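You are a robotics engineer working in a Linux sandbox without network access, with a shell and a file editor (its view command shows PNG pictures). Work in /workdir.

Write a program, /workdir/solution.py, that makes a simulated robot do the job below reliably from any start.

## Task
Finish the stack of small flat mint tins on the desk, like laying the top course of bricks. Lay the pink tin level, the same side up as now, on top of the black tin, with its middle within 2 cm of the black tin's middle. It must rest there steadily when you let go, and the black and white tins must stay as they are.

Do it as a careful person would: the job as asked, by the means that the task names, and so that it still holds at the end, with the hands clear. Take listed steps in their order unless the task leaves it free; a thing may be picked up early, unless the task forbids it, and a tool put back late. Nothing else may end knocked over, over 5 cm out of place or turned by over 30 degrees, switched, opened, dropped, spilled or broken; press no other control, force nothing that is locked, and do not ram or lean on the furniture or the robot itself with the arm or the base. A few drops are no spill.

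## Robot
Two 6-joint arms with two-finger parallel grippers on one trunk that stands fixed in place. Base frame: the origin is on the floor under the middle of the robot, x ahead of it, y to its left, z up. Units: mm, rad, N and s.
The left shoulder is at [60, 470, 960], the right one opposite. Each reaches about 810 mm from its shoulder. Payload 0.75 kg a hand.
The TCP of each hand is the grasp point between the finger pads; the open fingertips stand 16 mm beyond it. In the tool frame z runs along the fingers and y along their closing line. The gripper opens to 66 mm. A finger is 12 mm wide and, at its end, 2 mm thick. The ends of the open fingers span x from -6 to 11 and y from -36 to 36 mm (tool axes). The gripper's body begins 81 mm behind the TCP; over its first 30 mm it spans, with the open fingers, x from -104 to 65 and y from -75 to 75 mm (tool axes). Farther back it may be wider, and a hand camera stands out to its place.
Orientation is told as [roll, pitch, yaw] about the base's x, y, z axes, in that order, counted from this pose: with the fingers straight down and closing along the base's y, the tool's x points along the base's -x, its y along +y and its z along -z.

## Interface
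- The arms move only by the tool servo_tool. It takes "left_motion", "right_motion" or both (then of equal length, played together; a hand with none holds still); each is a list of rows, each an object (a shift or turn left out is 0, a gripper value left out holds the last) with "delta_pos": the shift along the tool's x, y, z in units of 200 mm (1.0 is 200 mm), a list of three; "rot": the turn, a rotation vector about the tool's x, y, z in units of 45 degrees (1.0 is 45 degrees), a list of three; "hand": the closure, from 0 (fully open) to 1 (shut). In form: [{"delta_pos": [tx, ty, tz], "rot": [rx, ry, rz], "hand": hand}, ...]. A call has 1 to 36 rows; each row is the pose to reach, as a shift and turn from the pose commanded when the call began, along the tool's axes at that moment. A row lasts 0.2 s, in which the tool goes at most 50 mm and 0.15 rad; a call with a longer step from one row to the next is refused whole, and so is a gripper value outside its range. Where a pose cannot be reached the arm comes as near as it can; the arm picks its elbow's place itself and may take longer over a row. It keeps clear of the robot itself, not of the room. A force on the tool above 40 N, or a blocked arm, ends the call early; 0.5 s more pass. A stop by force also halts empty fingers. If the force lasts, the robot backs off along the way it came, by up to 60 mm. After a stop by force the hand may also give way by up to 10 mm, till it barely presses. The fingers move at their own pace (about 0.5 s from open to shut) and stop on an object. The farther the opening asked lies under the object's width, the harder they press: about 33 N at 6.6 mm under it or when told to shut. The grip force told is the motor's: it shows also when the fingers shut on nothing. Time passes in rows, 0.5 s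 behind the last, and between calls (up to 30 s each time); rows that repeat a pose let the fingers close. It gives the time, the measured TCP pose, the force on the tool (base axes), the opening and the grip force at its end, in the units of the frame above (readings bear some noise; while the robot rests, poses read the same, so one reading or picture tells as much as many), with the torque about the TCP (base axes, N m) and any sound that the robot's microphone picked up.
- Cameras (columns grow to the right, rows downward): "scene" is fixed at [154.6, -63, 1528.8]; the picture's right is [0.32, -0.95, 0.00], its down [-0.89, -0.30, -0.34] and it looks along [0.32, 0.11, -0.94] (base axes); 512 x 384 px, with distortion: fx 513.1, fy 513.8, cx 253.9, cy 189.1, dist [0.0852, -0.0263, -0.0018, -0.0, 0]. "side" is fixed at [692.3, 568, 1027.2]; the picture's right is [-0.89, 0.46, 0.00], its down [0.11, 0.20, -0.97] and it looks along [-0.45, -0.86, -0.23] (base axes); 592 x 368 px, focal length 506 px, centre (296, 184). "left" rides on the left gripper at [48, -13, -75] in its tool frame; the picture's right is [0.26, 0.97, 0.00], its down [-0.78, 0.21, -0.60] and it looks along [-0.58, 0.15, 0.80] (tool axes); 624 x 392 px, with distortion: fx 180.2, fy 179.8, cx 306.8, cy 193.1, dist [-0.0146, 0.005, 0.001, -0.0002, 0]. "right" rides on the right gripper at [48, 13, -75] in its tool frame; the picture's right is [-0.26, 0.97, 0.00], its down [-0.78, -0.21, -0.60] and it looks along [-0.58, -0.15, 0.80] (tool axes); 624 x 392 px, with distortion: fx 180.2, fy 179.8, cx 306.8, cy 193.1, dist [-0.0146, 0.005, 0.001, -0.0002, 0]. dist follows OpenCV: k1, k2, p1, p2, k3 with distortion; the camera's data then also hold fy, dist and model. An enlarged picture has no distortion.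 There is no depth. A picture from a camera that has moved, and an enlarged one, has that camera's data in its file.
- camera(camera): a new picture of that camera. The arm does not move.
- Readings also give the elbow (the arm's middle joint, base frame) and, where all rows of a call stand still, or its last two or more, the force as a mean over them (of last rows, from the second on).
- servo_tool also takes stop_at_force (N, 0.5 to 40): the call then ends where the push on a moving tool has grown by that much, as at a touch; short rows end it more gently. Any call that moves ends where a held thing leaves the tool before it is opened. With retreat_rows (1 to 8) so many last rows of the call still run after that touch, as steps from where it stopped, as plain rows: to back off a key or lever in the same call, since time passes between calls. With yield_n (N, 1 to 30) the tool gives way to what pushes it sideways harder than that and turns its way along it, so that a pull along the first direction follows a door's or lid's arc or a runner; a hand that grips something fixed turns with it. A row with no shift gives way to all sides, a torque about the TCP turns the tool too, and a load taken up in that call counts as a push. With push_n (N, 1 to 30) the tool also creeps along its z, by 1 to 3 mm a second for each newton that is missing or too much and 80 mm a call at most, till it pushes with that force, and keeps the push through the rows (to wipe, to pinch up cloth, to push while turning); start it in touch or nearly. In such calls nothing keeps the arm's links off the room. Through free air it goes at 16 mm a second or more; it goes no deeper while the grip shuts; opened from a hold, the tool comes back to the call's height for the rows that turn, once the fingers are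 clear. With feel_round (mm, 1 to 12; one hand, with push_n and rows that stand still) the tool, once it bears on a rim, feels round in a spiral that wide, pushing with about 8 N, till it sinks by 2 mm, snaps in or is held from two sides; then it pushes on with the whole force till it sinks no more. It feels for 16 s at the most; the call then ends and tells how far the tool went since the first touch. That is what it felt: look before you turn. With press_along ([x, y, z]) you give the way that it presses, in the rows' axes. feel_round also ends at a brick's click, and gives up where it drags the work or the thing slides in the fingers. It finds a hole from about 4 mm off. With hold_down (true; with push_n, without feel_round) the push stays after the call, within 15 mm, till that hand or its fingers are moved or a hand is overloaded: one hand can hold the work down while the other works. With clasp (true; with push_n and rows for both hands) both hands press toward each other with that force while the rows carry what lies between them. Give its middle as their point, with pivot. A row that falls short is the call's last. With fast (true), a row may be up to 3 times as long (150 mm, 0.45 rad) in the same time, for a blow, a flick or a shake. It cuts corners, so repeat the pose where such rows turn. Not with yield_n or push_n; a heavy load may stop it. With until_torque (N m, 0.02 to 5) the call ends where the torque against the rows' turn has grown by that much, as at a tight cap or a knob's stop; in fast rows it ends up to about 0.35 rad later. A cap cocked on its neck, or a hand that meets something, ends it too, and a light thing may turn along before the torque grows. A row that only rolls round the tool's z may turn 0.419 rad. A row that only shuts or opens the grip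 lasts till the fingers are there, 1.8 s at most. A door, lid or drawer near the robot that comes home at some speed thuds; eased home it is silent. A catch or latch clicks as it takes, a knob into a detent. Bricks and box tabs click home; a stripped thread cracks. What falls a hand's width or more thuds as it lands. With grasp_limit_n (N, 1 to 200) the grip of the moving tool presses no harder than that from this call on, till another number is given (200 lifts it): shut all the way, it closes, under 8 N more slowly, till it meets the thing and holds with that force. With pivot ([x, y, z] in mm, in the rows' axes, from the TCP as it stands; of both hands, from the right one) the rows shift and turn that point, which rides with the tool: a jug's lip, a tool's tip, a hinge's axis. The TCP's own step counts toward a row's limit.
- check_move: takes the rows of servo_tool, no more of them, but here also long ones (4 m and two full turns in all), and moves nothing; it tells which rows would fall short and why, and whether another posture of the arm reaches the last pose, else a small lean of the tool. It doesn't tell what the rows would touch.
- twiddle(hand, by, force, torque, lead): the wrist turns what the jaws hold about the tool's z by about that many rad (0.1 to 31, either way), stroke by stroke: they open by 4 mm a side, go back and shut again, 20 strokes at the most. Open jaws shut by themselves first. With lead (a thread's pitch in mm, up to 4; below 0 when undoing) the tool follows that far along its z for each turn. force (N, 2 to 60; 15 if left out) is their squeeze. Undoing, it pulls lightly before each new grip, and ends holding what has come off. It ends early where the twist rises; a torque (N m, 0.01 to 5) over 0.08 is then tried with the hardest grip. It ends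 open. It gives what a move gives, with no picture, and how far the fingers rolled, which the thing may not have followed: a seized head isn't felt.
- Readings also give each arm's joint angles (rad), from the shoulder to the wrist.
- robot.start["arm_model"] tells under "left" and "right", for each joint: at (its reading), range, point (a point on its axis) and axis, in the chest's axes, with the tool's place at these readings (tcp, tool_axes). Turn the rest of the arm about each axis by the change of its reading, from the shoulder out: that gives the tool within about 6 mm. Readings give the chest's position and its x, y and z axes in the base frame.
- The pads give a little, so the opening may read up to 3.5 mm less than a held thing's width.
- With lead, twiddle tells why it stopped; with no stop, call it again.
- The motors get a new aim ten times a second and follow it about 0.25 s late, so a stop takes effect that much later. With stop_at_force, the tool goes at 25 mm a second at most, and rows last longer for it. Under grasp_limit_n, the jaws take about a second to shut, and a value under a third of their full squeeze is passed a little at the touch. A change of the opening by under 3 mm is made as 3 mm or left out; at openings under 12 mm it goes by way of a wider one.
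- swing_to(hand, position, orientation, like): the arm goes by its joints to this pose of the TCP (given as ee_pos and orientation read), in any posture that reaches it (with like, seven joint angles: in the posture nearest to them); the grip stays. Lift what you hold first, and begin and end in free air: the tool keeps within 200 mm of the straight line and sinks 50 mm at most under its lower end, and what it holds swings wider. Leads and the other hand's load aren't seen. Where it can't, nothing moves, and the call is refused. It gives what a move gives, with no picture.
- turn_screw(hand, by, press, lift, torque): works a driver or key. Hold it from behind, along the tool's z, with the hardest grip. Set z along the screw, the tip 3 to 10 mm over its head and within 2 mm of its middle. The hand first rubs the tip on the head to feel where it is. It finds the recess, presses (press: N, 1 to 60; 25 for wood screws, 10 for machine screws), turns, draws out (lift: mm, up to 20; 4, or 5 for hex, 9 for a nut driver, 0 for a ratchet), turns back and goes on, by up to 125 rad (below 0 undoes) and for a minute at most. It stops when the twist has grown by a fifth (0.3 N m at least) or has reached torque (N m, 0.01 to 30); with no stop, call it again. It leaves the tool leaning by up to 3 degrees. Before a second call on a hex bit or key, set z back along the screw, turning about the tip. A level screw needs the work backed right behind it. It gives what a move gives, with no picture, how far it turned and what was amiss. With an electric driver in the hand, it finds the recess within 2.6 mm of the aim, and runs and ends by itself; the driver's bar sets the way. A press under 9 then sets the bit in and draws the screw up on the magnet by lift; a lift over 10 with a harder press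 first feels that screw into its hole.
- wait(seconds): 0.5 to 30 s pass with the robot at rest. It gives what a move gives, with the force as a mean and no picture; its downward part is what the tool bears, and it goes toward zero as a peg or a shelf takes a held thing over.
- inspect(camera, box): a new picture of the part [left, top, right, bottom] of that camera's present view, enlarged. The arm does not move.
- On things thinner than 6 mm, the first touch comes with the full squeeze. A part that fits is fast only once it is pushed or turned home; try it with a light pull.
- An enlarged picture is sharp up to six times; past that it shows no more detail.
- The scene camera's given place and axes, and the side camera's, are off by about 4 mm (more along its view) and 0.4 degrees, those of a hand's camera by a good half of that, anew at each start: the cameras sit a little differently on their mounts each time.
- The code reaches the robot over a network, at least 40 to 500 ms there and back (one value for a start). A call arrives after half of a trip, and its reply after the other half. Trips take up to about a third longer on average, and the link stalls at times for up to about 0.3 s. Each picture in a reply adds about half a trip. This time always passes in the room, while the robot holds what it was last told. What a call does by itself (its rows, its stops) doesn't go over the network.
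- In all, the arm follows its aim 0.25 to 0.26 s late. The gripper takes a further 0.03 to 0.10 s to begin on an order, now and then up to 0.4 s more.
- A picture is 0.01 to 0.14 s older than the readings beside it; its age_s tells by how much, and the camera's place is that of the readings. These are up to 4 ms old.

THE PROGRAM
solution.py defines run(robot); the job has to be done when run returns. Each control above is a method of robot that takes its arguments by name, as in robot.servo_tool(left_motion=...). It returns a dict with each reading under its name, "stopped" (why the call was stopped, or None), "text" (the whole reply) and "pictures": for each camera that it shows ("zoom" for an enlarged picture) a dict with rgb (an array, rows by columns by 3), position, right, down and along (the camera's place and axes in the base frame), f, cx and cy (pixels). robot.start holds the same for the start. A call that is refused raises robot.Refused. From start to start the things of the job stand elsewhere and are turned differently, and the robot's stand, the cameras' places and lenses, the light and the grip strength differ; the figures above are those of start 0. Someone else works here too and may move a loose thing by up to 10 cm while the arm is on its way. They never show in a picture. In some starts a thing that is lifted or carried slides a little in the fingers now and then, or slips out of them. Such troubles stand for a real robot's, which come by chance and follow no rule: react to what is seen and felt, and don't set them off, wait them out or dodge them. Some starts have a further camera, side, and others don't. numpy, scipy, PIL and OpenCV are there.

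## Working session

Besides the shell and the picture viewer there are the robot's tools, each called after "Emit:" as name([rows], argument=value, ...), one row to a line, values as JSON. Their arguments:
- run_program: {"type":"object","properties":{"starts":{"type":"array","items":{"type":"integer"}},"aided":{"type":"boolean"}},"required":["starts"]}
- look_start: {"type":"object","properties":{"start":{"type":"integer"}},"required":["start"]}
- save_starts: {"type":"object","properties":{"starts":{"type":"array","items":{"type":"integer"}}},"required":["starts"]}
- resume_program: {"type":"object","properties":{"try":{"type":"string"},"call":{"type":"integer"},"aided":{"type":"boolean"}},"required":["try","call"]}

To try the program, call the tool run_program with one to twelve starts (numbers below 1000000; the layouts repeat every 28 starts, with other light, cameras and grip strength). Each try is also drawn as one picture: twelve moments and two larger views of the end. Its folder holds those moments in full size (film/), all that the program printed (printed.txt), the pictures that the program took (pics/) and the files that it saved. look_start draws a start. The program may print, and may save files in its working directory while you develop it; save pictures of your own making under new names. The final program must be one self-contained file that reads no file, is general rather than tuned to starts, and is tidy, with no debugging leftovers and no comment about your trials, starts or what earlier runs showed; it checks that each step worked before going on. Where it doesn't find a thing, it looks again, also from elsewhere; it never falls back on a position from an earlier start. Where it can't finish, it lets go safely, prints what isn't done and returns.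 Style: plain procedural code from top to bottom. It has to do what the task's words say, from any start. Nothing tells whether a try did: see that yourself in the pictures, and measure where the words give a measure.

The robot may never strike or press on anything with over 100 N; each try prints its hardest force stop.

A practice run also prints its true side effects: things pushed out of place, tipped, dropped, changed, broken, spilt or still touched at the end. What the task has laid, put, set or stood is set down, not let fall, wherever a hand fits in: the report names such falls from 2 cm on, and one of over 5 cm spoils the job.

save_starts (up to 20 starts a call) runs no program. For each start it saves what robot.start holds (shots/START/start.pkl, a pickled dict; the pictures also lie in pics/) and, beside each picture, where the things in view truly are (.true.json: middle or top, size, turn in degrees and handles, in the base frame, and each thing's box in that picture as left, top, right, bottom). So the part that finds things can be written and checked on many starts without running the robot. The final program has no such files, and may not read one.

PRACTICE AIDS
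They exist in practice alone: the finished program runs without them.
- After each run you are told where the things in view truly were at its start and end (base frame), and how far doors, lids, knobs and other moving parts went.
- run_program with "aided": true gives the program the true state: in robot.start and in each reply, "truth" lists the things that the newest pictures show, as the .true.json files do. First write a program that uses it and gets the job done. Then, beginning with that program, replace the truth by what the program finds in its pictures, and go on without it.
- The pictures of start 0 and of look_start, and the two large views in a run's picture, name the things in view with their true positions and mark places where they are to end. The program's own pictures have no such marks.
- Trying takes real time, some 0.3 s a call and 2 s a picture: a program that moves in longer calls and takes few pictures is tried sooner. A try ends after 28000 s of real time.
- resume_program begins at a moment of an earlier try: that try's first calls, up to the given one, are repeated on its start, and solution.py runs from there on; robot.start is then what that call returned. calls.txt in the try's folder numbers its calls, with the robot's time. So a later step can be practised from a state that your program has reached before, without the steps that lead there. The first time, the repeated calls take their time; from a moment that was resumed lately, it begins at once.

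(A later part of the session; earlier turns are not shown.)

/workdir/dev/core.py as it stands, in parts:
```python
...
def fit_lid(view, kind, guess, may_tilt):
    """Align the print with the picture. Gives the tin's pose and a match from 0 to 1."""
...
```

View /workdir/runs/005_start0/film.png

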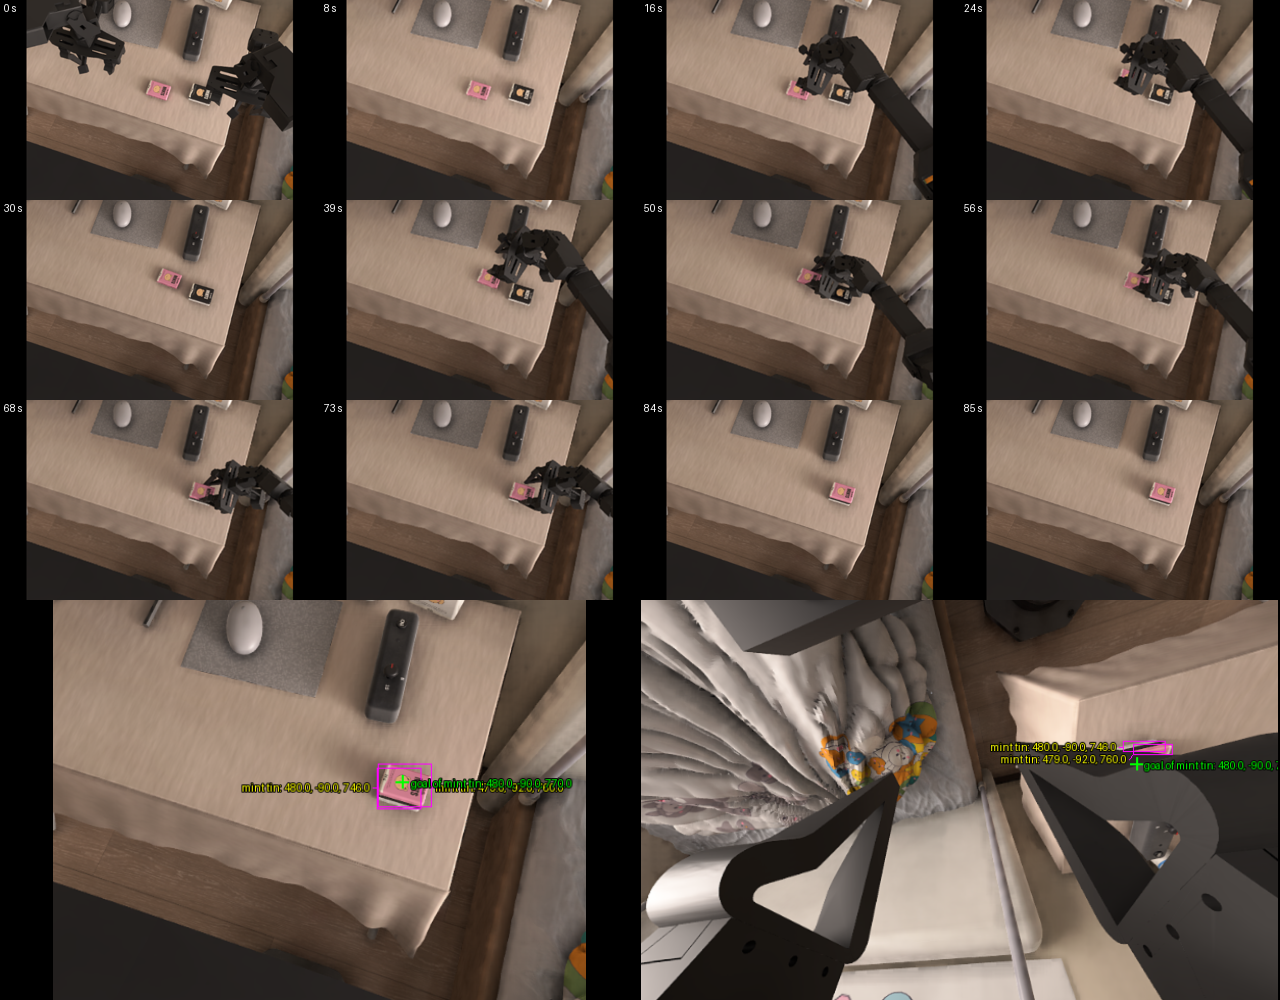

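Emit:
run_program(starts=[1,2,3,5,8,11], aided=true)

```text
start 1: the program ran to its end; ended at 93 s after 52 calls; force stops 0; side effects: none; picture: runs/006_start1/film.png
truly, at the start (base frame, mm): mint tin middle [545.0, -66.0, 732.0], turned 180.0 degrees; mint tin middle [480.0, -90.0, 746.0], turned 180.0 degrees; mint tin middle [480.0, -90.0, 732.0], turned 180.0 degrees; portable speaker volume dial middle [640.0, -19.0, 796.0], turned to 0.0 degrees (shut 0.0, open 180.0); portable speaker middle [680.0, -15.0, 754.0], turned -175.0 degrees; portable speaker power button middle [740.0, -10.0, 786.0], slid to -0.0 (shut 0.0, open 2.0); computer mouse middle [680.0, 250.0, 746.0], turned -160.0 degrees; mouse mat middle [690.0, 220.0, 726.0], turned -176.0 degrees
truly, at the end (base frame, mm): mint tin middle [480.0, -90.0, 760.0], turned 180.0 degrees; mint tin middle [480.0, -91.0, 746.0], turned 180.0 degrees; bottle cap middle [490.0, 650.0, 876.0], turned 180.0 degrees; hair clip jaw middle [401.0, 610.0, 732.0], turned to -0.0 degrees (shut 0.0, open 30.0); hair clip middle [400.0, 610.0, 728.0], turned -150.0 degrees; drinking bottle middle [490.0, 650.0, 806.0], turned 180.0 degrees; cup lid middle [410.0, 770.0, 894.0], turned 180.0 degrees; takeaway cup middle [410.0, 770.0, 805.0], turned 180.0 degrees; mint tin middle [480.0, -90.0, 732.0], turned 180.0 degrees
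truly, parts that move: portable speaker volume dial turns from 0 (shut) to 180 (open) degrees: 0 at the start, 0 to 0 on the way, 0 at the end; portable speaker power button slides from 0 (shut) to 2 (open) mm: -0 at the start, -0 to -0 on the way, -0 at the end; hair clip jaw turns from 0 (shut) to 30 (open) degrees: -0 at the start, -0 to -0 on the way, -0 at the end
Done: the pink tin lies on the black tin.

start 2: the program ran to its end; ended at 61 s after 38 calls; force stops 0; side effects: none; picture: runs/006_start2/film.png
truly, at the start (base frame, mm): mint tin middle [431.0, 94.0, 732.0], turned 180.0 degrees; mint tin middle [530.0, -90.0, 746.0], turned 180.0 degrees; mint tin middle [530.0, -90.0, 732.0], turned 180.0 degrees; portable speaker volume dial middle [690.0, -19.0, 796.0], turned to 0.0 degrees (shut 0.0, open 180.0)
truly, at the end (base frame, mm): mint tin middle [532.0, -91.0, 760.0], turned 180.0 degrees; mint tin middle [530.0, -90.0, 746.0], turned 180.0 degrees; hair clip jaw middle [451.0, 610.0, 732.0], turned to -0.0 degrees (shut 0.0, open 30.0); hair clip middle [450.0, 610.0, 728.0], turned -150.0 degrees; drinking bottle middle [540.0, 650.0, 806.0], turned 180.0 degrees; cup lid middle [460.0, 770.0, 894.0], turned 180.0 degrees; takeaway cup middle [460.0, 770.0, 805.0], turned 180.0 degrees
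truly, parts that move: portable speaker volume dial turns from 0 (shut) to 180 (open) degrees: 0 at the start, 0 to 0 on the way, 0 at the end; hair clip jaw turns from 0 (shut) to 30 (open) degrees: -0 at the start, -0 to -0 on the way, -0 at the end; portable speaker power button slides from 0 (shut) to 2 (open) mm: -0 at the start, -0 to -0 on the way, -0 at the end
Done: the pink tin lies on the black tin.

start 3: the program ran to its end; ended at 129 s after 75 calls; force stops 0; side effects: none; picture: runs/006_start3/film.png
truly, at the start (base frame, mm): mint tin middle [480.0, 97.0, 732.0], turned 180.0 degrees; mint tin middle [480.0, -90.0, 746.0], turned 180.0 degrees; mint tin middle [480.0, -90.0, 732.0], turned 180.0 degrees; portable speaker volume dial middle [640.0, -19.0, 796.0], turned to 0.0 degrees (shut 0.0, open 180.0); computer mouse middle [680.0, 250.0, 746.0], turned -160.0 degrees; mouse mat middle [690.0, 220.0, 726.0], turned -176.0 degrees; portable speaker middle [680.0, -15.0, 754.0], turned -175.0 degrees
truly, at the end (base frame, mm): mint tin middle [478.0, -91.0, 760.0], turned -180.0 degrees; mint tin middle [480.0, -90.0, 746.0], turned 180.0 degrees; bottle cap middle [490.0, 650.0, 876.0], turned 180.0 degrees; hair clip jaw middle [401.0, 610.0, 732.0], turned to -0.0 degrees (shut 0.0, open 30.0); hair clip middle [400.0, 610.0, 728.0], turned -150.0 degrees; drinking bottle middle [490.0, 650.0, 806.0], turned 180.0 degrees; takeaway cup middle [410.0, 770.0, 805.0], turned 180.0 degrees; mint tin middle [480.0, -90.0, 732.0], turned 180.0 degrees
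truly, parts that move: portable speaker volume dial turns from 0 (shut) to 180 (open) degrees: 0 at the start, 0 to 0 on the way, 0 at the end; hair clip jaw turns from 0 (shut) to 30 (open) degrees: -0 at the start, -0 to -0 on the way, -0 at the end; portable speaker power button slides from 0 (shut) to 2 (open) mm: -0 at the start, -0 to -0 on the way, -0 at the end
Done: the pink tin lies on the black tin.

start 5: the program ran to its end; ended at 194 s after 121 calls; force stops 1, the hardest at 40 N; side effects: none; picture: runs/006_start5/film.png
truly, at the start (base frame, mm): mint tin middle [602.0, 166.0, 732.0], turned 180.0 degrees; mint tin middle [530.0, -90.0, 746.0], turned 180.0 degrees; mint tin middle [530.0, -90.0, 732.0], turned 180.0 degrees; portable speaker volume dial middle [690.0, -19.0, 796.0], turned to 0.0 degrees (shut 0.0, open 180.0); portable speaker middle [730.0, -15.0, 754.0], turned -175.0 degrees; computer mouse middle [730.0, 250.0, 746.0], turned -160.0 degrees; portable speaker power button middle [790.0, -10.0, 786.0], slid to -0.0 (shut 0.0, open 2.0)
truly, at the end (base frame, mm): mint tin middle [522.0, -89.0, 760.0], turned -178.0 degrees; mint tin middle [530.0, -90.0, 746.0], turned -179.0 degrees; hair clip jaw middle [451.0, 610.0, 732.0], turned to -0.0 degrees (shut 0.0, open 30.0); hair clip middle [450.0, 610.0, 728.0], turned -150.0 degrees; drinking bottle middle [540.0, 650.0, 806.0], turned 180.0 degrees; cup lid middle [460.0, 770.0, 894.0], turned 180.0 degrees
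truly, parts that move: portable speaker volume dial turns from 0 (shut) to 180 (open) degrees: 0 at the start, 0 to 0 on the way, 0 at the end; portable speaker power button slides from 0 (shut) to 2 (open) mm: -0 at the start, -0 to -0 on the way, -0 at the end; hair clip jaw turns from 0 (shut) to 30 (open) degrees: -0 at the start, -0 to -0 on the way, -0 at the end; laptop lid turns from 0 (shut) to 115 (open) degrees: -0 at the start, -0 to -0 on the way, -0 at the end
Done: the pink tin lies on the black tin.

start 8: the program ran to its end; ended at 108 s after 60 calls; force stops 0; side effects: none; picture: runs/006_start8/film.png
truly, at the start (base frame, mm): mint tin middle [536.0, 39.0, 732.0], turned -180.0 degrees; mint tin middle [530.0, -90.0, 746.0], turned -180.0 degrees; mint tin middle [530.0, -90.0, 732.0], turned -180.0 degrees; portable speaker volume dial middle [690.0, -18.0, 796.0], turned to 0.0 degrees (shut 0.0, open 180.0); computer mouse middle [730.0, 250.0, 746.0], turned -160.0 degrees; mouse mat middle [740.0, 220.0, 726.0], turned -176.0 degrees; portable speaker middle [730.0, -15.0, 754.0], turned -175.0 degrees
truly, at the end (base frame, mm): mint tin middle [531.0, -89.0, 760.0], turned 179.0 degrees; mint tin middle [529.0, -90.0, 746.0], turned -180.0 degrees; bottle cap middle [540.0, 650.0, 876.0], turned 180.0 degrees; hair clip jaw middle [451.0, 610.0, 732.0], turned to -0.0 degrees (shut 0.0, open 30.0); hair clip middle [450.0, 610.0, 728.0], turned -150.0 degrees; drinking bottle middle [540.0, 650.0, 806.0], turned 180.0 degrees; cup lid middle [460.0, 770.0, 894.0], turned 180.0 degrees; takeaway cup middle [460.0, 770.0, 805.0], turned 180.0 degrees
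truly, parts that move: portable speaker volume dial turns from 0 (shut) to 180 (open) degrees: 0 at the start, 0 to 0 on the way, 0 at the end; hair clip jaw turns from 0 (shut) to 30 (open) degrees: -0 at the start, -0 to -0 on the way, -0 at the end; portable speaker power button slides from 0 (shut) to 2 (open) mm: -0 at the start, -0 to -0 on the way, -0 at the end
Done: the pink tin lies on the black tin.

start 11: the program ran to its end; ended at 145 s after 82 calls; force stops 0; side effects: none; picture: runs/006_start11/film.png
truly, at the start (base frame, mm): mint tin middle [589.0, 141.0, 732.0], turned 180.0 degrees; mint tin middle [530.0, -90.0, 746.0], turned 180.0 degrees; cup lid middle [460.0, 770.0, 894.0], turned 180.0 degrees; takeaway cup middle [460.0, 770.0, 805.0], turned 180.0 degrees; mint tin middle [530.0, -90.0, 732.0], turned 180.0 degrees; bottle cap middle [540.0, 650.0, 876.0], turned 180.0 degrees; drinking bottle middle [540.0, 650.0, 806.0], turned 180.0 degrees; small card box middle [570.0, 800.0, 767.0], turned -150.0 degrees; portable speaker volume dial middle [690.0, -19.0, 796.0], turned to 0.0 degrees (shut 0.0, open 180.0); portable speaker middle [730.0, -15.0, 754.0], turned -175.0 degrees; desk lamp head middle [750.0, 785.0, 1045.0], turned to 48.0 degrees (shut 0.0, open 60.0)
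truly, at the end (base frame, mm): mint tin middle [531.0, -91.0, 760.0], turned 180.0 degrees; mint tin middle [530.0, -90.0, 746.0], turned 180.0 degrees; bottle cap middle [540.0, 650.0, 876.0], turned 180.0 degrees; drinking bottle middle [540.0, 650.0, 806.0], turned 180.0 degrees; cup lid middle [460.0, 770.0, 894.0], turned 180.0 degrees
truly, parts that move: portable speaker volume dial turns from 0 (shut) to 180 (open) degrees: 0 at the start, 0 to 0 on the way, 0 at the end; desk lamp head turns from 0 (shut) to 60 (open) degrees: 48 at the start, 48 to 48 on the way, 48 at the end; portable speaker power button slides from 0 (shut) to 2 (open) mm: -0 at the start, -0 to -0 on the way, -0 at the end; laptop lid turns from 0 (shut) to 115 (open) degrees: -0 at the start, -0 to -0 on the way, -0 at the end
Done: the pink tin lies on the black tin.
```

```bash
cd /workdir && cat > tr.sh <<'E'
grep -vE "^ *(=?move|=?look|fit_lid.*, (0.9|1.0)[0-9]\)$|=?park|=?set_fingers|sight |check_hold |=settle True|=?locate|=carry <|=approach <|approach )" $1/trace.txt | sed -E 's/ +/ /3g; s/\[ /[/g; s/\{.camera.: .([a-z]+).[^}]*\}/\1/' | cut -c1-${2:-170}
E
sh tr.sh runs/006_start5
```

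```text
survey  (left, right) None
      #1 t3.2 l rows 13 at [301.1, 398.8, 1007.7] [-1. -1.4 0. ] F [13.3, -5.1, 5.7] gap 66.0/0.1 
      #2 t7.5 r rows 18 at [299.6, -401.2, 1008.5] [1.4 -1.2 0.1] F [10.0, 4.0, 0.4] gap 66.0/0.0 
  #3 camera scene [([602.0, 166.0, 732.0], 180.0), ([530.0, -90.0, 746.0], 180.0)]
    #4 inspect scene [([602.0, 166.0, 732.0], 180.0), ([530.0, -90.0, 746.0], 180.0)]
    #5 inspect scene [([602.0, 166.0, 732.0], 180.0), ([530.0, -90.0, 746.0], 180.0)]
=survey (<[599.3 167.7 738. ] [0. 0. 179.9]>, <[526.7 -88.4 752. ] [0. 0. 180.]>, {})
plan_direct (left, right) <[599.3 167.7 738. ] [0. 0. 179.9]> <[526.7 -88.4 766. ] [0. 0. 180.]> {} -> None [0.0s]
plan_relay (left, right) <[599.3 167.7 738. ] [0. 0. 179.9]> <[526.7 -88.4 766. ] [0. 0. 180.]> {} -> (left, <[0. -11.5 3.9] [0. 30. -90.]>, <[454.7 7.6 738. ] [0. 0. 180
transfer  left <[0. -11.5 3.9] [0. 30. -90.]> <[599.3 167.7 738. ] [0. 0. 179.9]> <[454.7 7.6 738. ] [0. 0. 180.]> {}
  plan_route <[599.3 167.7 751. ] [0. 0. 179.9]> <[454.7 7.6 751. ] [0. 0. 180.]> <[0. -11.5 3.9] [0. 30. -90.]> {} -> (<[454.7 7.6 751. ] [0. 0. 180.]>) [0.0s]
  pick  left <[599.3 167.7 738. ] [0. 0. 179.9]> <[0. -11.5 3.9] [0. 30. -90.]>
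        #6 t15.3 l rows 24 at [594.3, 181.6, 866.9] [1.8 29.6 90.8] F [-29.3, 11.0, 0.1] gap 66.0/0.1 
        #7 t17.3 l rows 7 at [600.4, 178.9, 817.2] [0.3 29.9 89.9] F [-3.0, 1.9, 4.8] gap 66.0/0.0 
          #8 inspect left [([602.0, 166.0, 732.0], 180.0), ([530.0, -90.0, 746.0], 180.0)]
          fit_camera_mount {} 66.00 -> <[49.3 -14. -73.8] [-36.4 -0.2 75.1]>
      =sight <[602.1 162.1 737.5] [0. 0. 179.9]> skew [3.2 3.4 -2.2] tips [0.8 -4.6 68.7]
        #9 t19.5 l rows 6 at [603.9, 174.1, 776.8] [1.7 26.6 87.4] F [-33.6, 12.8, 3.7] gap 66.0/0.1 
          #10 inspect left [([553.0, 253.0, 732.0], -180.0), ([530.0, -90.0, 746.0], 180.0)]
          fit_lid {} pink <[-9.6 1.6 40.1] [29.9 -0.3 -90. ]> True -> (<[-45.8 29.1 89.4] [36.2 36.1 -74.7]>, 0.00)
      =sight None
    =approach None
  =pick None
=transfer False
survey  (left, right) <[526.7 -88.4 752. ] [0. 0. 180.]>
      #11 t22.7 l rows 11 at [604.4, 171.7, 880.1] [1.4 26.7 87.2] F [-9.5, 3.2, -6.9] gap 66.0/0.0 
      #12 t28.4 l rows 25 at [296.5, 400.5, 1001.5] [2.3 -4.9 -1.8] F [12.7, -5.5, 2.7] gap 66.0/0.0 
  #13 camera scene [([553.0, 253.0, 732.0], -180.0), ([530.0, -90.0, 746.0], 180.0)]
    #14 inspect scene [([553.0, 253.0, 732.0], -180.0), ([530.0, -90.0, 746.0], 180.0)]
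    #15 inspect scene [([553.0, 253.0, 732.0], -180.0), ([530.0, -90.0, 746.0], 180.0)]
=survey (<[550.  255.1 737.9] [0. 0. -179.9]>, <[526.7 -88.4 751.9] [0. 0. 180.]>, {})
plan_direct (left, right) <[550. 255.1 737.9] [0. 0. -179.9]> <[526.7 -88.4 765.9] [0. 0. 180.]> {} -> None [0.0s]
plan_relay (left, right) <[550. 255.1 737.9] [0. 0. -179.9]> <[526.7 -88.4 765.9] [0. 0. 180.]> {} -> (left, <[0. -9.2 5.7] [0. 20. -90.]>, <[454.7 7.6 737.9] [0. 0. 180.
transfer  left <[0. -9.2 5.7] [0. 20. -90.]> <[550. 255.1 737.9] [0. 0. -179.9]> <[454.7 7.6 737.9] [0. 0. 180.]> {}
  plan_route <[550. 255.1 750.9] [0. 0. -179.9]> <[454.7 7.6 750.9] [0. 0. 180.]> <[0. -9.2 5.7] [0. 20. -90.]> {} -> (<[454.7 7.6 750.9] [0. 0. 180.]>) [0.0s]
  pick  left <[550. 255.1 737.9] [0. 0. -179.9]> <[0. -9.2 5.7] [0. 20. -90.]>
        #16 t36.2 l rows 24 at [545.9, 268.9, 873.5] [4.3 15.9 87.9] F [-22.0, 6.1, -0.6] gap 66.0/0.1 
        #17 t38.4 l rows 7 at [552.3, 260.6, 819.2] [2. 16.7 87.7] F [5.4, -0.2, 5.9] gap 66.0/0.1 
          #18 inspect left [([553.0, 253.0, 732.0], -180.0), ([530.0, -90.0, 746.0], 180.0)]
      =sight <[553.2 253.4 737.6] [0. 0. -179.9]> skew [3.6 1.6 -2.2] tips [0.7 0.7 68. ]
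        #19 t40.5 l rows 6 at [554.6, 264.5, 777.7] [2.8 18.4 87.7] F [-11.3, 3.1, 5.2] gap 66.0/0.0 
          #20 inspect left [([553.0, 253.0, 732.0], -180.0), ([530.0, -90.0, 746.0], 180.0)]
      =sight <[551.8 251.3 737.1] [0. 0. -179.9]> skew [3.7 2. -2.3] tips [-2.1 -3.3 26.5]
      #21 t42.6 l rows 6 at [549.8, 259.8, 760.5] [3.5 18.2 87.6] F [-7.5, 2.3, 5.4] gap 66.0/0.1 
        #22 inspect left [([553.0, 253.0, 732.0], -180.0), ([530.0, -90.0, 746.0], 180.0)]
    =sight <[551.9 252.5 737.8] [0. 0. -179.9]> skew [3.6 1.5 -2.1] tips [2.5 1.7 8.7]
      #23 t44.1 l rows 3 at [550.8, 262.0, 759.6] [3.4 18.1 87.7] F [-0.5, 0.3, -7.8] gap 66.0/0.0 
        #24 inspect left [([553.0, 253.0, 732.0], -180.0), ([530.0, -90.0, 746.0], 180.0)]
    =sight <[551.3 251.9 736.9] [0. 0. -179.9]> skew [3.5 1.7 -2.2] tips [1.3 -0.8 8.5]
      #25 t46.3 l rows 6 at [555.2, 260.6, 747.4] [2.1 18.6 87.6] F [-6.0, 1.0, 6.0] gap 66.0/0.0 
        #26 inspect left [([553.0, 253.0, 732.0], -180.0), ([530.0, -90.0, 746.0], 180.0)]
    =sight <[551.7 252.2 737.5] [0. 0. -179.9]> skew [3.6 1.4 -2.4] tips [-3.4 0.6 -3.8]
      #27 t48.0 l rows 4 at [552.3, 260.6, 742.1] [2.6 18.8 87.6] F [-4.6, 1.4, 4.4] gap 66.0/0.0 
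        #28 inspect left [([553.0, 253.0, 732.0], -180.0), ([530.0, -90.0, 746.0], 180.0)]
    =sight <[551.5 251.9 737.2] [0. 0. -179.9]> skew [3.9 1.3 -2.2] tips [-0.7 0.5 -9.2]
      #29 t49.9 l rows 4 at [552.3, 260.7, 742.0] [2.6 18.8 87.6] F [2.0, -0.9, 3.5] gap 48.8/33.1 
      #30 t51.4 l rows 4 at [552.3, 260.7, 742.0] [2.6 18.8 87.6] F [0.8, 0.0, 4.2] gap 48.8/33.0 
  =pick <[551.5 251.9 737.2] [0. 0. -179.9]>
  carry  left <[0. -9.2 5.7] [0. 20. -90.]> (<[551.5 251.9 750.2] [0. 0. -179.9]>, <[456.2 4.3 750.2] [0. 0. 180.]>)
    settle  left <[551.5 261.1 755.8] [0. 20. 90.1]>
        #31 t52.9 l rows 4 at [553.7, 260.2, 757.1] [2.3 19. 87.4] F [16.4, -5.4, -9.5] gap 48.8/32.9 
        #32 inspect left [([554.0, 252.0, 748.0], 180.0), ([530.0, -90.0, 746.0], 180.0)]
    =check_hold <[-0.2 -8.7 4.7] [2.1 19.4 -89.1]> tips [0.2 0.3 -9.1] tin <[553.5 251.1 753. ] [0.8 2.8 179.8]>
    settle  left <[456.4 13. 754.8] [2.1 19.4 90.9]>
        #33 t59.6 l rows 29 at [454.5, 19.5, 750.1] [5.4 16.9 88.5] F [-21.9, 21.6, 5.0] gap 48.8/32.8 
        #34 t60.9 l rows 3 at [457.5, 11.4, 755.1] [5.2 18.1 88. ] F [-20.5, 20.7, 5.0] gap 48.8/33.1 
        #35 inspect left [([455.0, -2.0, 746.0], 179.0), ([530.0, -90.0, 746.0], 180.0)]
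    =check_hold <[-0.2 -8.8 4.7] [1.2 19.9 -89.4]> tips [0.1 0.4 -9. ] tin <[457.4 3.5 750.2] [-0.7 -0.9 179.6]>
  put_down  left <[-0.2 -8.8 4.7] [1.2 19.9 -89.4]> <[456.2 4.3 737.2] [0. 0. 180.]>
    carry  left <[-0.2 -8.8 4.7] [1.2 19.9 -89.4]> (<[456.2 4.3 750.2] [0. 0. 180.]>)
      settle  left <[456.4 13.1 754.9] [1.2 19.9 90.5]>
          #36 t62.4 l rows 3 at [455.8, 13.1, 752.0] [4.5 18.8 88.4] F [25.4, -22.7, -9.3] gap 48.8/32.9 
          #37 t63.7 l rows 3 at [456.8, 13.0, 754.2] [4.5 18.7 88.2] F [-4.4, 3.6, -7.4] gap 48.8/33.1 
          #38 inspect left [([455.0, 0.0, 746.0], 180.0), ([530.0, -90.0, 746.0], 180.0)]
      =check_hold <[-0.3 -8.8 4.9] [1.9 19.4 -89.3]> tips [0.2 0.3 -8.9] tin <[456.8 4.3 749.3] [0.5 0.4 -179.9]>
    settle  left <[456.4 13.1 746. ] [1.9 19.4 90.7]> 3.00
        #39 t65.6 l rows 5 at [458.6, 13.5, 751.1] [4.7 18.6 88.1] F [-19.5, 18.2, 4.2] gap 48.8/33.3 
        #40 t67.0 l rows 4 at [456.8, 9.6, 748.5] [4.3 18.7 88. ] F [7.2, -6.4, 3.4] gap 48.8/32.6 
        #41 t68.5 l rows 4 at [455.7, 14.7, 744.0] [5.3 17.8 88.6] F [-21.9, 19.4, 5.2] gap 48.8/33.2 
        #42 t69.7 l rows 3 at [455.1, 14.4, 742.7] [5.1 18.1 87.8] F [10.4, -8.5, -8.1] gap 48.8/33.0 
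    touch_down  left 16
      #43 t71.0 l rows 3 at [455.1, 13.4, 743.1] [5. 18.3 87.8] F [-10.3, 10.2, 5.6] gap 48.8/32.7 
      #44 t72.2 l rows 3 at [455.5, 13.2, 742.7] [5. 18.3 87.8] F [-22.7, 20.9, 7.3] gap 48.8/32.7 
      #45 t73.5 l rows 3 at [455.9, 12.8, 742.7] [4.9 18.4 87.8] F [-5.3, 5.9, 8.6] gap 48.8/33.3 
    =touch_down True
        #46 inspect left [([454.0, 0.0, 734.0], 179.0), ([530.0, -90.0, 746.0], 180.0)]
    =check_hold <[-0.1 -8.8 4.7] [1. 20.1 -89.5]> tips [0.1 0.4 -8.9] tin <[455.1 4.1 737.6] [-0.6 -0.8 179.4]>
    let_go  left
      #47 t74.8 l rows 2 at [457.0, 11.5, 744.7] [4.7 18.5 87.7] F [-17.2, 17.3, 1.0] gap 48.8/33.0 
        #48 t76.4 l rows 4 at [457.3, 10.6, 747.6] [4.7 18.5 87.6] F [-19.3, 18.2, 2.9] gap 65.8/0.0 
        #49 t78.9 l rows 9 at [454.0, 13.0, 769.7] [5.5 17.8 87.8] F [19.7, -18.3, -9.4] gap 65.8/0.1 
    =let_go None
  =put_down True
=transfer True
survey  (left, right) <[526.7 -88.4 751.9] [0. 0. 180.]>
      #50 t81.9 l rows 12 at [452.9, 14.9, 880.8] [5.5 17.7 88.1] F [-2.8, 3.1, -10.9] gap 65.8/0.1 
      #51 t87.8 l rows 26 at [299.5, 402.0, 1003.4] [2.3 -2.5 -2.3] F [13.5, -4.8, 2.9] gap 65.8/0.0 
  #52 camera scene [([455.0, -2.0, 732.0], 179.0), ([530.0, -90.0, 746.0], 180.0)]
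    #53 inspect scene [([455.0, -2.0, 732.0], 179.0), ([530.0, -90.0, 746.0], 180.0)]
    #54 inspect scene [([455.0, -2.0, 732.0], 179.0), ([530.0, -90.0, 746.0], 180.0)]
=survey (<[451.7   0.2 738. ] [0. 0. 179.1]>, <[526.7 -88.4 752. ] [0. 0. 180.]>, {})
plan_direct (left, right) <[451.7 0.2 738. ] [0. 0. 179.1]> <[526.7 -88.4 766. ] [0. 0. 180.]> {} -> (right, <[0. 9.2 5.7] [0. 20. 90.]>) [0.0s]
transfer  right <[0. 9.2 5.7] [0. 20. 90.]> <[451.7 0.2 738. ] [0. 0. 179.1]> <[526.7 -88.4 766. ] [0. 0. 180.]> {} <[526.7 -88.4 752. ] [0. 0. 180.]>
  plan_route <[451.7 0.2 779. ] [0. 0. 179.1]> <[526.7 -4.4 779. ] [0. 0. 180.]> <[0. 9.2 5.7] [0. 20. 90.]> {} -> (<[526.7 -4.4 779. ] [0. 0. 180.]>) [0.0s]
  pick  right <[451.7 0.2 738. ] [0. 0. 179.1]> <[0. 9.2 5.7] [0. 20. 90.]>
        #55 t96.0 r rows 27 at [449.1, -12.5, 867.3] [-0.8 18.8 -91. ] F [-15.6, -16.0, -0.1] gap 66.0/0.0 
        #56 t98.2 r rows 7 at [453.1, -7.8, 818.4] [-0.1 19.7 -91.2] F [2.5, 2.6, 3.8] gap 66.0/0.1 
          #57 inspect right [([455.0, -2.0, 732.0], 179.0), ([530.0, -90.0, 746.0], 180.0)]
          fit_camera_mount {} 66.00 -> None
      =sight <[456.2 -7.5 746.5] [0. 0. 179.1]> skew [-1.8 -6.9 -4.7] tips [3.2 -7. 57.2]
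        #58 t100.3 r rows 5 at [455.5, -13.2, 788.5] [-3.4 27.1 -95.8] F [2.0, 3.4, 4.0] gap 66.0/0.1 
          #59 inspect right [([455.0, -2.0, 732.0], 179.0), ([530.0, -90.0, 746.0], 180.0)]
          fit_camera_mount {} 66.00 -> None
      =sight <[459.7 -5.6 746.3] [0. 0. 179.1]> skew [-1.3 -5.6 -5.1] tips [4.2 -2.2 29.3]
      #60 t102.4 r rows 6 at [460.3, -16.5, 770.8] [-3.7 25.6 -96.7] F [-16.1, -14.5, 3.8] gap 66.0/0.1 
        #61 inspect right [([455.0, -2.0, 732.0], 179.0), ([530.0, -90.0, 746.0], 180.0)]
        fit_camera_mount {} 66.00 -> <[49.3 12.8 -75.9] [-36.6 0.1 104.9]>
    =sight <[459.8 -4. 746.4] [0. 0. 179.1]> skew [-2. -5.9 -5.5] tips [-1.2 3.2 11.1]
      #62 t104.6 r rows 6 at [459.9, -13.4, 751.9] [-4.2 25.4 -97.2] F [-14.5, -13.8, 5.9] gap 66.0/0.0 
        #63 inspect right [([455.0, -2.0, 732.0], 179.0), ([530.0, -90.0, 746.0], 180.0)]
    =sight <[458.7 -3.5 746.3] [0. 0. 179.1]> skew [-1.7 -6.8 -5.5] tips [-0.7 0.8 -8.1]
      #64 t106.5 r rows 4 at [460.9, -12.5, 752.2] [-4.1 25.6 -97.2] F [-5.6, -4.7, 4.6] gap 49.0/32.7 
      #65 t108.1 r rows 4 at [460.9, -12.5, 752.2] [-4.1 25.6 -97.2] F [-4.3, -5.5, 4.3] gap 49.0/33.7 
  =pick <[458.7 -3.5 746.3] [0. 0. 179.1]>
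  carry  right <[0. 9.2 5.7] [0. 20. 90.]> (<[458.7 -3.5 787.3] [0. 0. 179.1]>, <[533.7 -8.1 787.3] [0. 0. 180.]>)
    settle  right <[458.6 -12.7 793. ] [0. 20. -90.9]>
        #66 t110.1 r rows 7 at [457.7, -16.4, 788.9] [-4.9 26.3 -97.6] F [14.6, 13.5, -8.6] gap 49.0/33.2 
        #67 t111.4 r rows 3 at [461.1, -13.5, 794.5] [-4. 26.9 -97.1] F [0.7, -0.3, -7.5] gap 49.0/32.7 
        #68 t112.7 r rows 3 at [459.1, -13.7, 791.5] [-4. 26.5 -97. ] F [5.3, 3.2, 2.1] gap 49.0/33.3 
        #69 inspect right [([455.0, -3.0, 771.0], 179.0), ([530.0, -90.0, 746.0], 180.0)]
    =check_hold <[-0.3 9.6 6.1] [-1. 19.2 89.7]> tips [-0.1 0.5 -7.7] tin <[459.2 -4.2 785.4] [-0.8 1.1 179.2]>
    settle  right <[534. -17.7 793.4] [-1. 19.2 -90.3]>
        #70 t115.8 r rows 10 at [533.3, -14.2, 797.2] [-3.6 27.1 -96.7] F [5.5, 5.7, 3.3] gap 49.0/33.1 
        #71 t117.1 r rows 3 at [530.0, -19.1, 790.4] [-4.7 26. -96.8] F [-26.5, -20.0, 4.6] gap 49.0/32.9 
        #72 t118.5 r rows 3 at [537.6, -14.3, 803.8] [-2.8 27.5 -96.3] F [14.0, 11.0, -0.8] gap 49.0/32.4 stopped in row 3 (right hand): the force on the tool passed its 
    =settle False
  =carry None
=transfer False
touch_down  right 60
  #73 t119.8 r rows 3 at [538.3, -14.1, 807.4] [-2.4 27.7 -96. ] F [-21.1, -15.9, 2.1] gap 49.0/33.2 
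  #74 t121.0 r rows 3 at [536.6, -15.9, 798.9] [-2.8 27.1 -96.1] F [-18.4, -13.3, 0.5] gap 49.0/33.1 
  #75 t122.3 r rows 3 at [535.1, -16.3, 795.3] [-3.1 27. -96.3] F [-18.5, -13.1, 1.1] gap 49.0/32.9 
  #76 t123.6 r rows 3 at [535.9, -16.0, 798.4] [-2.9 27.1 -96.1] F [-22.0, -16.8, 1.5] gap 49.0/32.8 
=touch_down True
let_go  right
  #77 t124.6 r rows 2 at [538.0, -13.9, 810.3] [-2.4 27.6 -95.6] F [-18.0, -12.6, -0.3] gap 49.0/33.1 
    #78 t126.3 r rows 4 at [538.1, -13.8, 809.8] [-2.4 27.6 -95.9] F [-6.5, -4.5, -1.3] gap 66.0/0.0 
    #79 t128.7 r rows 9 at [535.0, -16.5, 832.8] [-2.4 27.9 -96.3] F [27.1, 22.3, -5.0] gap 66.0/0.0 
=let_go None
survey  (left, right) <[526.7 -88.4 752. ] [0. 0. 180.]>
      #80 t130.7 r rows 6 at [538.1, -15.2, 886.6] [-1.5 28.8 -96.6] F [24.7, 18.5, -2.2] gap 66.0/0.0 
      #81 t137.0 r rows 28 at [296.2, -401.7, 1000.9] [-0.6 5.8 -5.1] F [12.2, 5.0, 0.1] gap 66.0/0.0 
  #82 camera scene [([536.0, -3.0, 732.0], 178.0), ([530.0, -90.0, 746.0], 180.0)]
    #83 inspect scene [([536.0, -3.0, 732.0], 178.0), ([530.0, -90.0, 746.0], 180.0)]
    #84 inspect scene [([536.0, -3.0, 732.0], 178.0), ([530.0, -90.0, 746.0], 180.0)]
=survey (<[532.9  -1.2 737.9] [0. 0. 178.3]>, <[526.7 -88.4 751.9] [0. 0. 180.]>, {})
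plan_direct (left, right) <[532.9 -1.2 737.9] [0. 0. 178.3]> <[526.7 -88.4 765.9] [0. 0. 180.]> {} -> (right, <[0. 12.5 2.8] [0. 35. 90.]>) [0.0s]
transfer  right <[0. 12.5 2.8] [0. 35. 90.]> <[532.9 -1.2 737.9] [0. 0. 178.3]> <[526.7 -88.4 765.9] [0. 0. 180.]> {} <[526.7 -88.4 751.9] [0. 0. 180.]>
  plan_route <[532.9 -1.2 778.9] [0. 0. 178.3]> <[526.7 -4.4 778.9] [0. 0. 180.]> <[0. 12.5 2.8] [0. 35. 90.]> {} -> (<[526.7 -4.4 778.9] [0. 0. 180.]>) [0.0s]
  pick  right <[532.9 -1.2 737.9] [0. 0. 178.3]> <[0. 12.5 2.8] [0. 35. 90.]>
        #85 t145.5 r rows 29 at [533.1, -16.2, 863.7] [-7.2 40.2 -99.9] F [-21.1, -15.5, 1.3] gap 66.0/0.1 
        #86 t147.4 r rows 6 at [531.3, -13.2, 818.0] [-6.8 41.4 -99.6] F [2.2, -0.2, 4.5] gap 66.0/0.1 
          #87 inspect right [([536.0, -3.0, 732.0], 178.0), ([530.0, -90.0, 746.0], 180.0)]
      =sight <[542.8 -10.9 749.3] [0. 0. 178.3]> skew [-0.1 -7.5 -4.3] tips [12.1 -9.6 57.4]
        #88 t149.5 r rows 5 at [542.2, -22.9, 785.7] [-3.7 42.3 -97.3] F [3.6, 2.4, 4.3] gap 66.0/0.1 
          #89 inspect right [([536.0, -3.0, 732.0], 178.0), ([530.0, -90.0, 746.0], 180.0)]
      =sight <[544.1 -8.9 748.5] [0. 0. 178.3]> skew [-0.1 -6. -5.1] tips [1.8 1.6 26.1]
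      #90 t151.7 r rows 6 at [544.8, -21.9, 771.7] [-4.2 41.2 -98.2] F [-21.5, -14.0, 4.7] gap 66.0/0.0 
        #91 inspect right [([536.0, -3.0, 732.0], 178.0), ([530.0, -90.0, 746.0], 180.0)]
    =sight <[544.3 -8.3 749.1] [0. 0. 178.3]> skew [-1. -5.7 -5.6] tips [-1.2 1.2 12. ]
      #92 t153.8 r rows 6 at [544.1, -19.5, 751.8] [-5.4 40.3 -99.2] F [-22.2, -15.0, 6.8] gap 66.0/0.0 
        #93 inspect right [([536.0, -3.0, 732.0], 178.0), ([530.0, -90.0, 746.0], 180.0)]
    =sight <[543.5 -7.1 749.3] [0. 0. 178.3]> skew [-2.2 -8.1 -6.1] tips [-1.7 0.2 -7.8]
      #94 t155.7 r rows 4 at [544.1, -18.8, 751.9] [-5.6 40.1 -99. ] F [-17.1, -11.5, 6.5] gap 49.0/32.7 
      #95 t157.2 r rows 4 at [544.1, -18.8, 751.9] [-5.6 40.1 -99. ] F [-17.0, -11.1, 6.3] gap 49.0/33.5 
  =pick <[543.5 -7.1 749.3] [0. 0. 178.3]>
  carry  right <[0. 12.5 2.8] [0. 35. 90.]> (<[543.5 -7.1 790.3] [0. 0. 178.3]>, <[537.3 -10.3 790.3] [0. 0. 180.]>)
    settle  right <[543.1 -19.6 793.1] [0. 35. -91.7]>
        #96 t159.2 r rows 7 at [539.2, -19.6, 789.0] [-8.2 42.4 -100.3] F [19.1, 13.1, -9.0] gap 49.0/33.4 
        #97 t160.5 r rows 3 at [542.9, -20.0, 791.7] [-7.6 42.9 -100.3] F [-17.2, -10.0, 3.2] gap 49.0/33.0 
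        #98 inspect right [([535.0, -3.0, 772.0], 179.0), ([530.0, -90.0, 746.0], 180.0)]
    =check_hold <[-0.6 12.3 3.6] [-2. 32.7 89. ]> tips [-0.2 0.3 -7.7] tin <[542.8 -7.9 788.5] [-2.4 1.6 178. ]>
    settle  right <[537.8 -22.6 793.8] [-2. 32.7 -91. ]>
        #99 t162.2 r rows 3 at [540.8, -22.1, 799.8] [-8.6 40.5 -99.3] F [-23.3, -15.5, 4.0] gap 49.0/33.4 
        #100 t163.4 r rows 3 at [536.9, -23.2, 792.7] [-9.4 40.1 -99.3] F [4.7, 2.9, 3.6] gap 49.0/32.5 
        #101 inspect right [([530.0, -8.0, 772.0], -180.0), ([530.0, -90.0, 746.0], 180.0)]
    =check_hold <[-0.6 12.4 3.4] [-2.3 33.2 89. ]> tips [-0.1 0.3 -7.8] tin <[536.6 -11.1 788.9] [0.6 0.2 179.9]>
      #102 inspect right [([530.0, -8.0, 772.0], -180.0), ([530.0, -90.0, 746.0], 180.0)]
  =sight <[537.4 -93.6 768.3] [0. 0. 180.]> skew [0.3 -6.4 -4.4] tips [1.3 -82.6 13.2]
  put_down  right <[-0.6 12.4 3.4] [-2.3 33.2 89. ]> <[537.4 -93.6 782.3] [0. 0. 180.]>
    carry  right <[-0.6 12.4 3.4] [-2.3 33.2 89. ]> (<[537.4 -93.6 795.3] [0. 0. 180.]>)
      settle  right <[538. -106. 798.7] [-2.3 33.2 -91. ]>
          #103 t166.9 r rows 11 at [537.3, -104.8, 797.1] [-5.7 39.5 -97.3] F [20.0, 10.5, -8.7] gap 49.0/33.2 
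          #104 inspect right [([528.0, -88.0, 778.0], -179.0), ([530.0, -90.0, 746.0], 180.0)]
      =check_hold <[-0.5 12.3 3.4] [-2.3 33.2 89.2]> tips [-0. 0.2 -7.8] tin <[536.8 -92.9 793.2] [-0.2 -0.1 179.5]>
    settle  right <[537.9 -106. 789.6] [-2.3 33.2 -90.9]> 3.00
        #105 t168.9 r rows 5 at [540.8, -105.5, 794.3] [-4.8 39.5 -96.4] F [-14.1, -7.3, 4.7] gap 49.0/32.5 
        #106 t170.4 r rows 4 at [535.9, -106.5, 787.4] [-6.5 39.3 -97.1] F [-8.4, -2.9, 5.1] gap 49.0/32.5 
        #107 t171.8 r rows 4 at [540.0, -107.4, 788.8] [-5.3 39. -97. ] F [19.5, 9.4, -8.8] gap 49.0/33.1 
        #108 t173.1 r rows 3 at [537.9, -105.9, 790.1] [-5.8 39.5 -97. ] F [19.2, 9.6, -9.3] gap 49.0/32.5 
    touch_down  right 16
      #109 t174.3 r rows 3 at [534.5, -106.6, 786.9] [-6.4 39.2 -96.9] F [-16.2, -8.1, 4.7] gap 49.0/33.2 
      #110 t175.6 r rows 3 at [534.3, -106.0, 786.1] [-6.6 39.3 -97.1] F [-1.4, -0.6, 4.6] gap 49.0/33.2 
      #111 t176.8 r rows 3 at [532.4, -106.8, 780.5] [-7.1 38.8 -97.5] F [-18.0, -8.7, 4.1] gap 49.0/32.9 
      #112 t178.1 r rows 3 at [532.4, -106.6, 780.3] [-7. 38.9 -97.3] F [-2.4, -2.8, 5.3] gap 49.0/33.0 
      #113 t179.4 r rows 3 at [532.6, -105.9, 780.3] [-7.2 39.2 -97.6] F [-7.1, -3.7, 7.2] gap 49.0/33.3 
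    =touch_down True
        #114 inspect right [([523.0, -90.0, 761.0], -178.0), ([530.0, -90.0, 746.0], -180.0)]
    =check_hold <[-0.5 12.4 3.1] [-3.1 33.5 88.9]> tips [0.1 0.2 -8. ] tin <[532.1 -93.5 777. ] [0.3 -0.6 180. ]>
    let_go  right
      #115 t180.8 r rows 2 at [532.3, -106.0, 780.6] [-7. 39.1 -97.1] F [-11.5, -4.8, -0.7] gap 49.0/32.8 
        #116 t182.4 r rows 4 at [532.3, -106.1, 780.6] [-7. 39.1 -97.1] F [1.1, 0.0, -1.5] gap 66.0/0.0 
        #117 t184.9 r rows 9 at [532.8, -106.2, 811.0] [-7. 39.2 -97.2] F [13.1, 5.8, -8.4] gap 66.0/0.1 
    =let_go None
  =put_down True
=transfer True
survey  (left, right) <[526.7 -88.4 751.9] [0. 0. 180.]>
      #118 t187.1 r rows 8 at [534.4, -106.5, 881.2] [-6.6 39.1 -97. ] F [0.6, -0.3, -7.8] gap 66.0/0.1 
      #119 t192.8 r rows 25 at [298.0, -399.2, 1004.7] [1.2 5.3 -4.3] F [12.1, 4.1, 0.7] gap 66.0/0.1 
  #120 camera scene [([522.0, -89.0, 760.0], -178.0), ([530.0, -90.0, 746.0], -179.0)]
    #121 inspect scene [([522.0, -89.0, 760.0], -178.0), ([530.0, -90.0, 746.0], -179.0)]
=survey (<[518.4 -87.7 765.9] [0. 0. -177.8]>, <[526.7 -88.4 751.9] [0. 0. 180.]>, {})
```

```bash
cd /workdir && sh tr.sh runs/006_start1 | head -60
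```

```text
survey  (left, right) None
      #1 t5.3 l rows 23 at [297.9, 401.7, 1005.4] [-1.8 -1.4 0. ] F [12.2, -5.1, 2.0] gap 66.0/0.2 
      #2 t8.8 r rows 14 at [299.2, -400.5, 1007.8] [0.9 -1.7 0.2] F [10.5, 4.1, 1.9] gap 66.0/0.1 
  #3 camera scene [([545.0, -66.0, 732.0], 180.0), ([480.0, -90.0, 746.0], 180.0)]
    #4 inspect scene [([545.0, -66.0, 732.0], 180.0), ([480.0, -90.0, 746.0], 180.0)]
    #5 inspect scene [([545.0, -66.0, 732.0], 180.0), ([480.0, -90.0, 746.0], 180.0)]
=survey (<[541.2 -66.6 739.6] [0. 0. -179.5]>, <[476.5 -90.5 753.6] [0. 0. -179.9]>, {})
plan_direct (left, right) <[541.2 -66.6 739.6] [0. 0. -179.5]> <[476.5 -90.5 767.6] [0. 0. -179.9]> {} -> None [0.0s]
plan_relay (left, right) <[541.2 -66.6 739.6] [0. 0. -179.5]> <[476.5 -90.5 767.6] [0. 0. -179.9]> {} -> None [0.0s]
plan_slide (left, right) <[541.2 -66.6 739.6] [0. 0. -179.5]> {} -> (right, <[4.1 7.4 14.2] [15.6 12.7 91.2]>, <[559.2 -78.6 739.6] [0. 0. -179.5]>) [0.0s]
slide  right <[4.1 7.4 14.2] [15.6 12.7 91.2]> <[541.2 -66.6 739.6] [0. 0. -179.5]> <[559.2 -78.6 739.6] [0. 0. -179.5]>
      #6 t17.3 r rows 26 at [538.4, -77.8, 879.1] [14.6 11.5 -88.6] F [-19.8, -17.5, -1.8] gap 66.0/0.0 
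      #7 t19.5 r rows 7 at [538.1, -73.7, 830.3] [15.5 12.6 -88.6] F [4.6, 2.6, 5.4] gap 66.0/0.0 
        #8 inspect right [([545.0, -66.0, 732.0], 180.0), ([480.0, -90.0, 746.0], 180.0)]
        fit_camera_mount {} 66.00 -> <[52.5 16. -82.2] [-36.5 -0.1 104.2]>
    =sight <[538.6 -67.8 745.5] [0. 0. -179.5]> skew [2.3 -3.5 -2.1] tips [-2.5 -1. 70.3]
      #9 t21.9 r rows 6 at [534.1, -75.3, 793.6] [17.7 16.6 -89.2] F [4.3, 4.1, 5.3] gap 66.0/0.0 
        #10 inspect right [([556.0, -137.0, 732.0], 180.0), ([480.0, -90.0, 746.0], 180.0)]
        fit_lid {} pink <[-3.3 -8.8 48.2] [-13. -15.4 91.4]> True -> (<[-12.7 -22. 82.5] [-63.8 21.6 37.2]>, 0.00)
    =sight None
  =approach None
=slide False
survey  (left, right) <[476.5 -90.5 753.6] [0. 0. -179.9]>
      #11 t25.1 r rows 10 at [533.7, -75.7, 877.7] [17.5 16.7 -89.3] F [-0.8, -0.3, -8.9] gap 66.0/0.0 
      #12 t31.1 r rows 26 at [298.2, -400.4, 1003.9] [3.8 2. -1.8] F [11.3, 3.7, 2.1] gap 66.0/0.1 
  #13 camera scene [([556.0, -137.0, 732.0], 180.0), ([480.0, -90.0, 746.0], 180.0)]
    #14 inspect scene [([556.0, -137.0, 732.0], 180.0), ([480.0, -90.0, 746.0], 180.0)]
    #15 inspect scene [([556.0, -137.0, 732.0], 180.0), ([480.0, -90.0, 746.0], 180.0)]
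=survey (<[552.5 -137.3 739.8] [0. 0. 179.9]>, <[476.4 -90.5 753.8] [0. 0. -179.9]>, {})
plan_direct (left, right) <[552.5 -137.3 739.8] [0. 0. 179.9]> <[476.4 -90.5 767.8] [0. 0. -179.9]> {} -> (right, <[0. 9.2 5.7] [0. 20. 90.]>) [0.0s]
transfer  right <[0. 9.2 5.7] [0. 20. 90.]> <[552.5 -137.3 739.8] [0. 0. 179.9]> <[476.4 -90.5 767.8] [0. 0. -179.9]> {} <[476.4 -90.5 753.8] [0. 0. -179.9]>
  plan_route <[552.5 -137.3 780.8] [0. 0. 179.9]> <[476.3 -6.5 780.8] [0. 0. -179.9]> <[0. 9.2 5.7] [0. 20. 90.]> {} -> (<[476.3 -6.5 780.8] [0. 0. -179.9]>) [0.0s]
  pick  right <[552.5 -137.3 739.8] [0. 0. 179.9]> <[0. 9.2 5.7] [0. 20. 90.]>
        #16 t39.2 r rows 24 at [553.2, -150.2, 871.1] [0. 22.5 -93. ] F [-21.5, -11.4, -1.7] gap 66.0/0.0 
        #17 t41.3 r rows 7 at [551.5, -146.1, 819.6] [1.3 23.5 -92.7] F [5.3, 1.3, 4.2] gap 66.0/0.1 
          #18 inspect right [([556.0, -137.0, 732.0], 180.0), ([480.0, -90.0, 746.0], 180.0)]
      =sight <[556.9 -137.9 747. ] [0. 0. 179.9]> skew [-0.4 -1.5 -2.6] tips [4.7 -1.1 59.9]
        #19 t43.5 r rows 5 at [557.1, -145.7, 787.2] [-1.3 21.3 -92.6] F [-22.6, -11.2, 3.1] gap 66.0/0.1 
          #20 inspect right [([556.0, -137.0, 732.0], 180.0), ([480.0, -90.0, 746.0], 180.0)]
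      =sight <[556.7 -137.3 746.5] [0. 0. 179.9]> skew [-0.6 -2.3 -2.5] tips [-0.2 -0.8 26.8]
      #21 t45.9 r rows 6 at [557.0, -147.2, 772.1] [-1.6 22.5 -92.9] F [4.1, 1.6, 4.7] gap 66.0/0.0 
        #22 inspect right [([556.0, -137.0, 732.0], 180.0), ([480.0, -90.0, 746.0], 180.0)]
    =sight <[555.7 -136.3 747. ] [0. 0. 179.9]> skew [0.6 -1. -1.7] tips [-0.7 0.8 12.3]
      #23 t48.6 r rows 7 at [555.8, -146.8, 751.5] [-0.4 21.2 -92.4] F [-2.8, -1.4, 4.7] gap 66.0/0.1 
        #24 inspect right [([556.0, -137.0, 732.0], 180.0), ([480.0, -90.0, 746.0], 180.0)]
    =sight <[556.2 -137. 747.5] [0. 0. 179.9]> skew [-0.1 -3. -2.5] tips [0.3 1.8 -10.1]
      #25 t50.3 r rows 3 at [555.7, -144.7, 751.2] [-0.9 22.6 -92.7] F [-3.0, -1.0, 4.2] gap 66.0/0.0 
        #26 inspect right [([556.0, -137.0, 732.0], 180.0), ([480.0, -90.0, 746.0], 180.0)]
    =sight <[556.2 -137.8 746.2] [0. 0. 179.9]> skew [0.1 -3. -2.3] tips [0.5 -1.7 -9. ]
      #27 t52.5 r rows 4 at [555.2, -144.9, 751.1] [-1. 22.8 -92.5] F [-18.3, -8.4, 4.5] gap 49.0/29.8 
      #28 t54.0 r rows 4 at [555.2, -144.9, 751.1] [-1.1 22.8 -92.5] F [-18.2, -7.7, 4.3] gap 49.0/30.1 
  =pick <[556.2 -137.8 746.2] [0. 0. 179.9]>
  carry  right <[0. 9.2 5.7] [0. 20. 90.]> (<[556.2 -137.8 787.2] [0. 0. 179.9]>, <[480. -7. 787.2] [0. 0. -179.9]>)
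    settle  right <[556.2 -147.1 792.8] [0. 20. -90.1]>
        #29 t56.2 r rows 7 at [555.7, -146.7, 792.6] [-0.8 22.9 -92.8] F [23.0, 11.6, -6.8] gap 48.7/29.4 
        #30 inspect right [([555.0, -139.0, 773.0], -180.0), ([480.0, -90.0, 746.0], 180.0)]
    =check_hold <[-1.2 8. 5.9] [-0.7 22.3 89.1]> tips [-1.2 -1.8 -7.4] tin <[553.7 -138.8 786. ] [2.5 0.5 -179.6]>
    settle  right <[481.2 -15. 793.1] [-0.7 22.3 -90.8]>
        #31 t60.9 r rows 18 at [486.0, -16.0, 793.8] [-0.6 25. -93.2] F [-2.2, -2.7, 3.1] gap 48.7/29.0 
        #32 t62.4 r rows 3 at [478.3, -16.8, 790.4] [-2.3 24.9 -93.5] F [21.1, 18.4, -7.4] gap 48.7/29.6 
```

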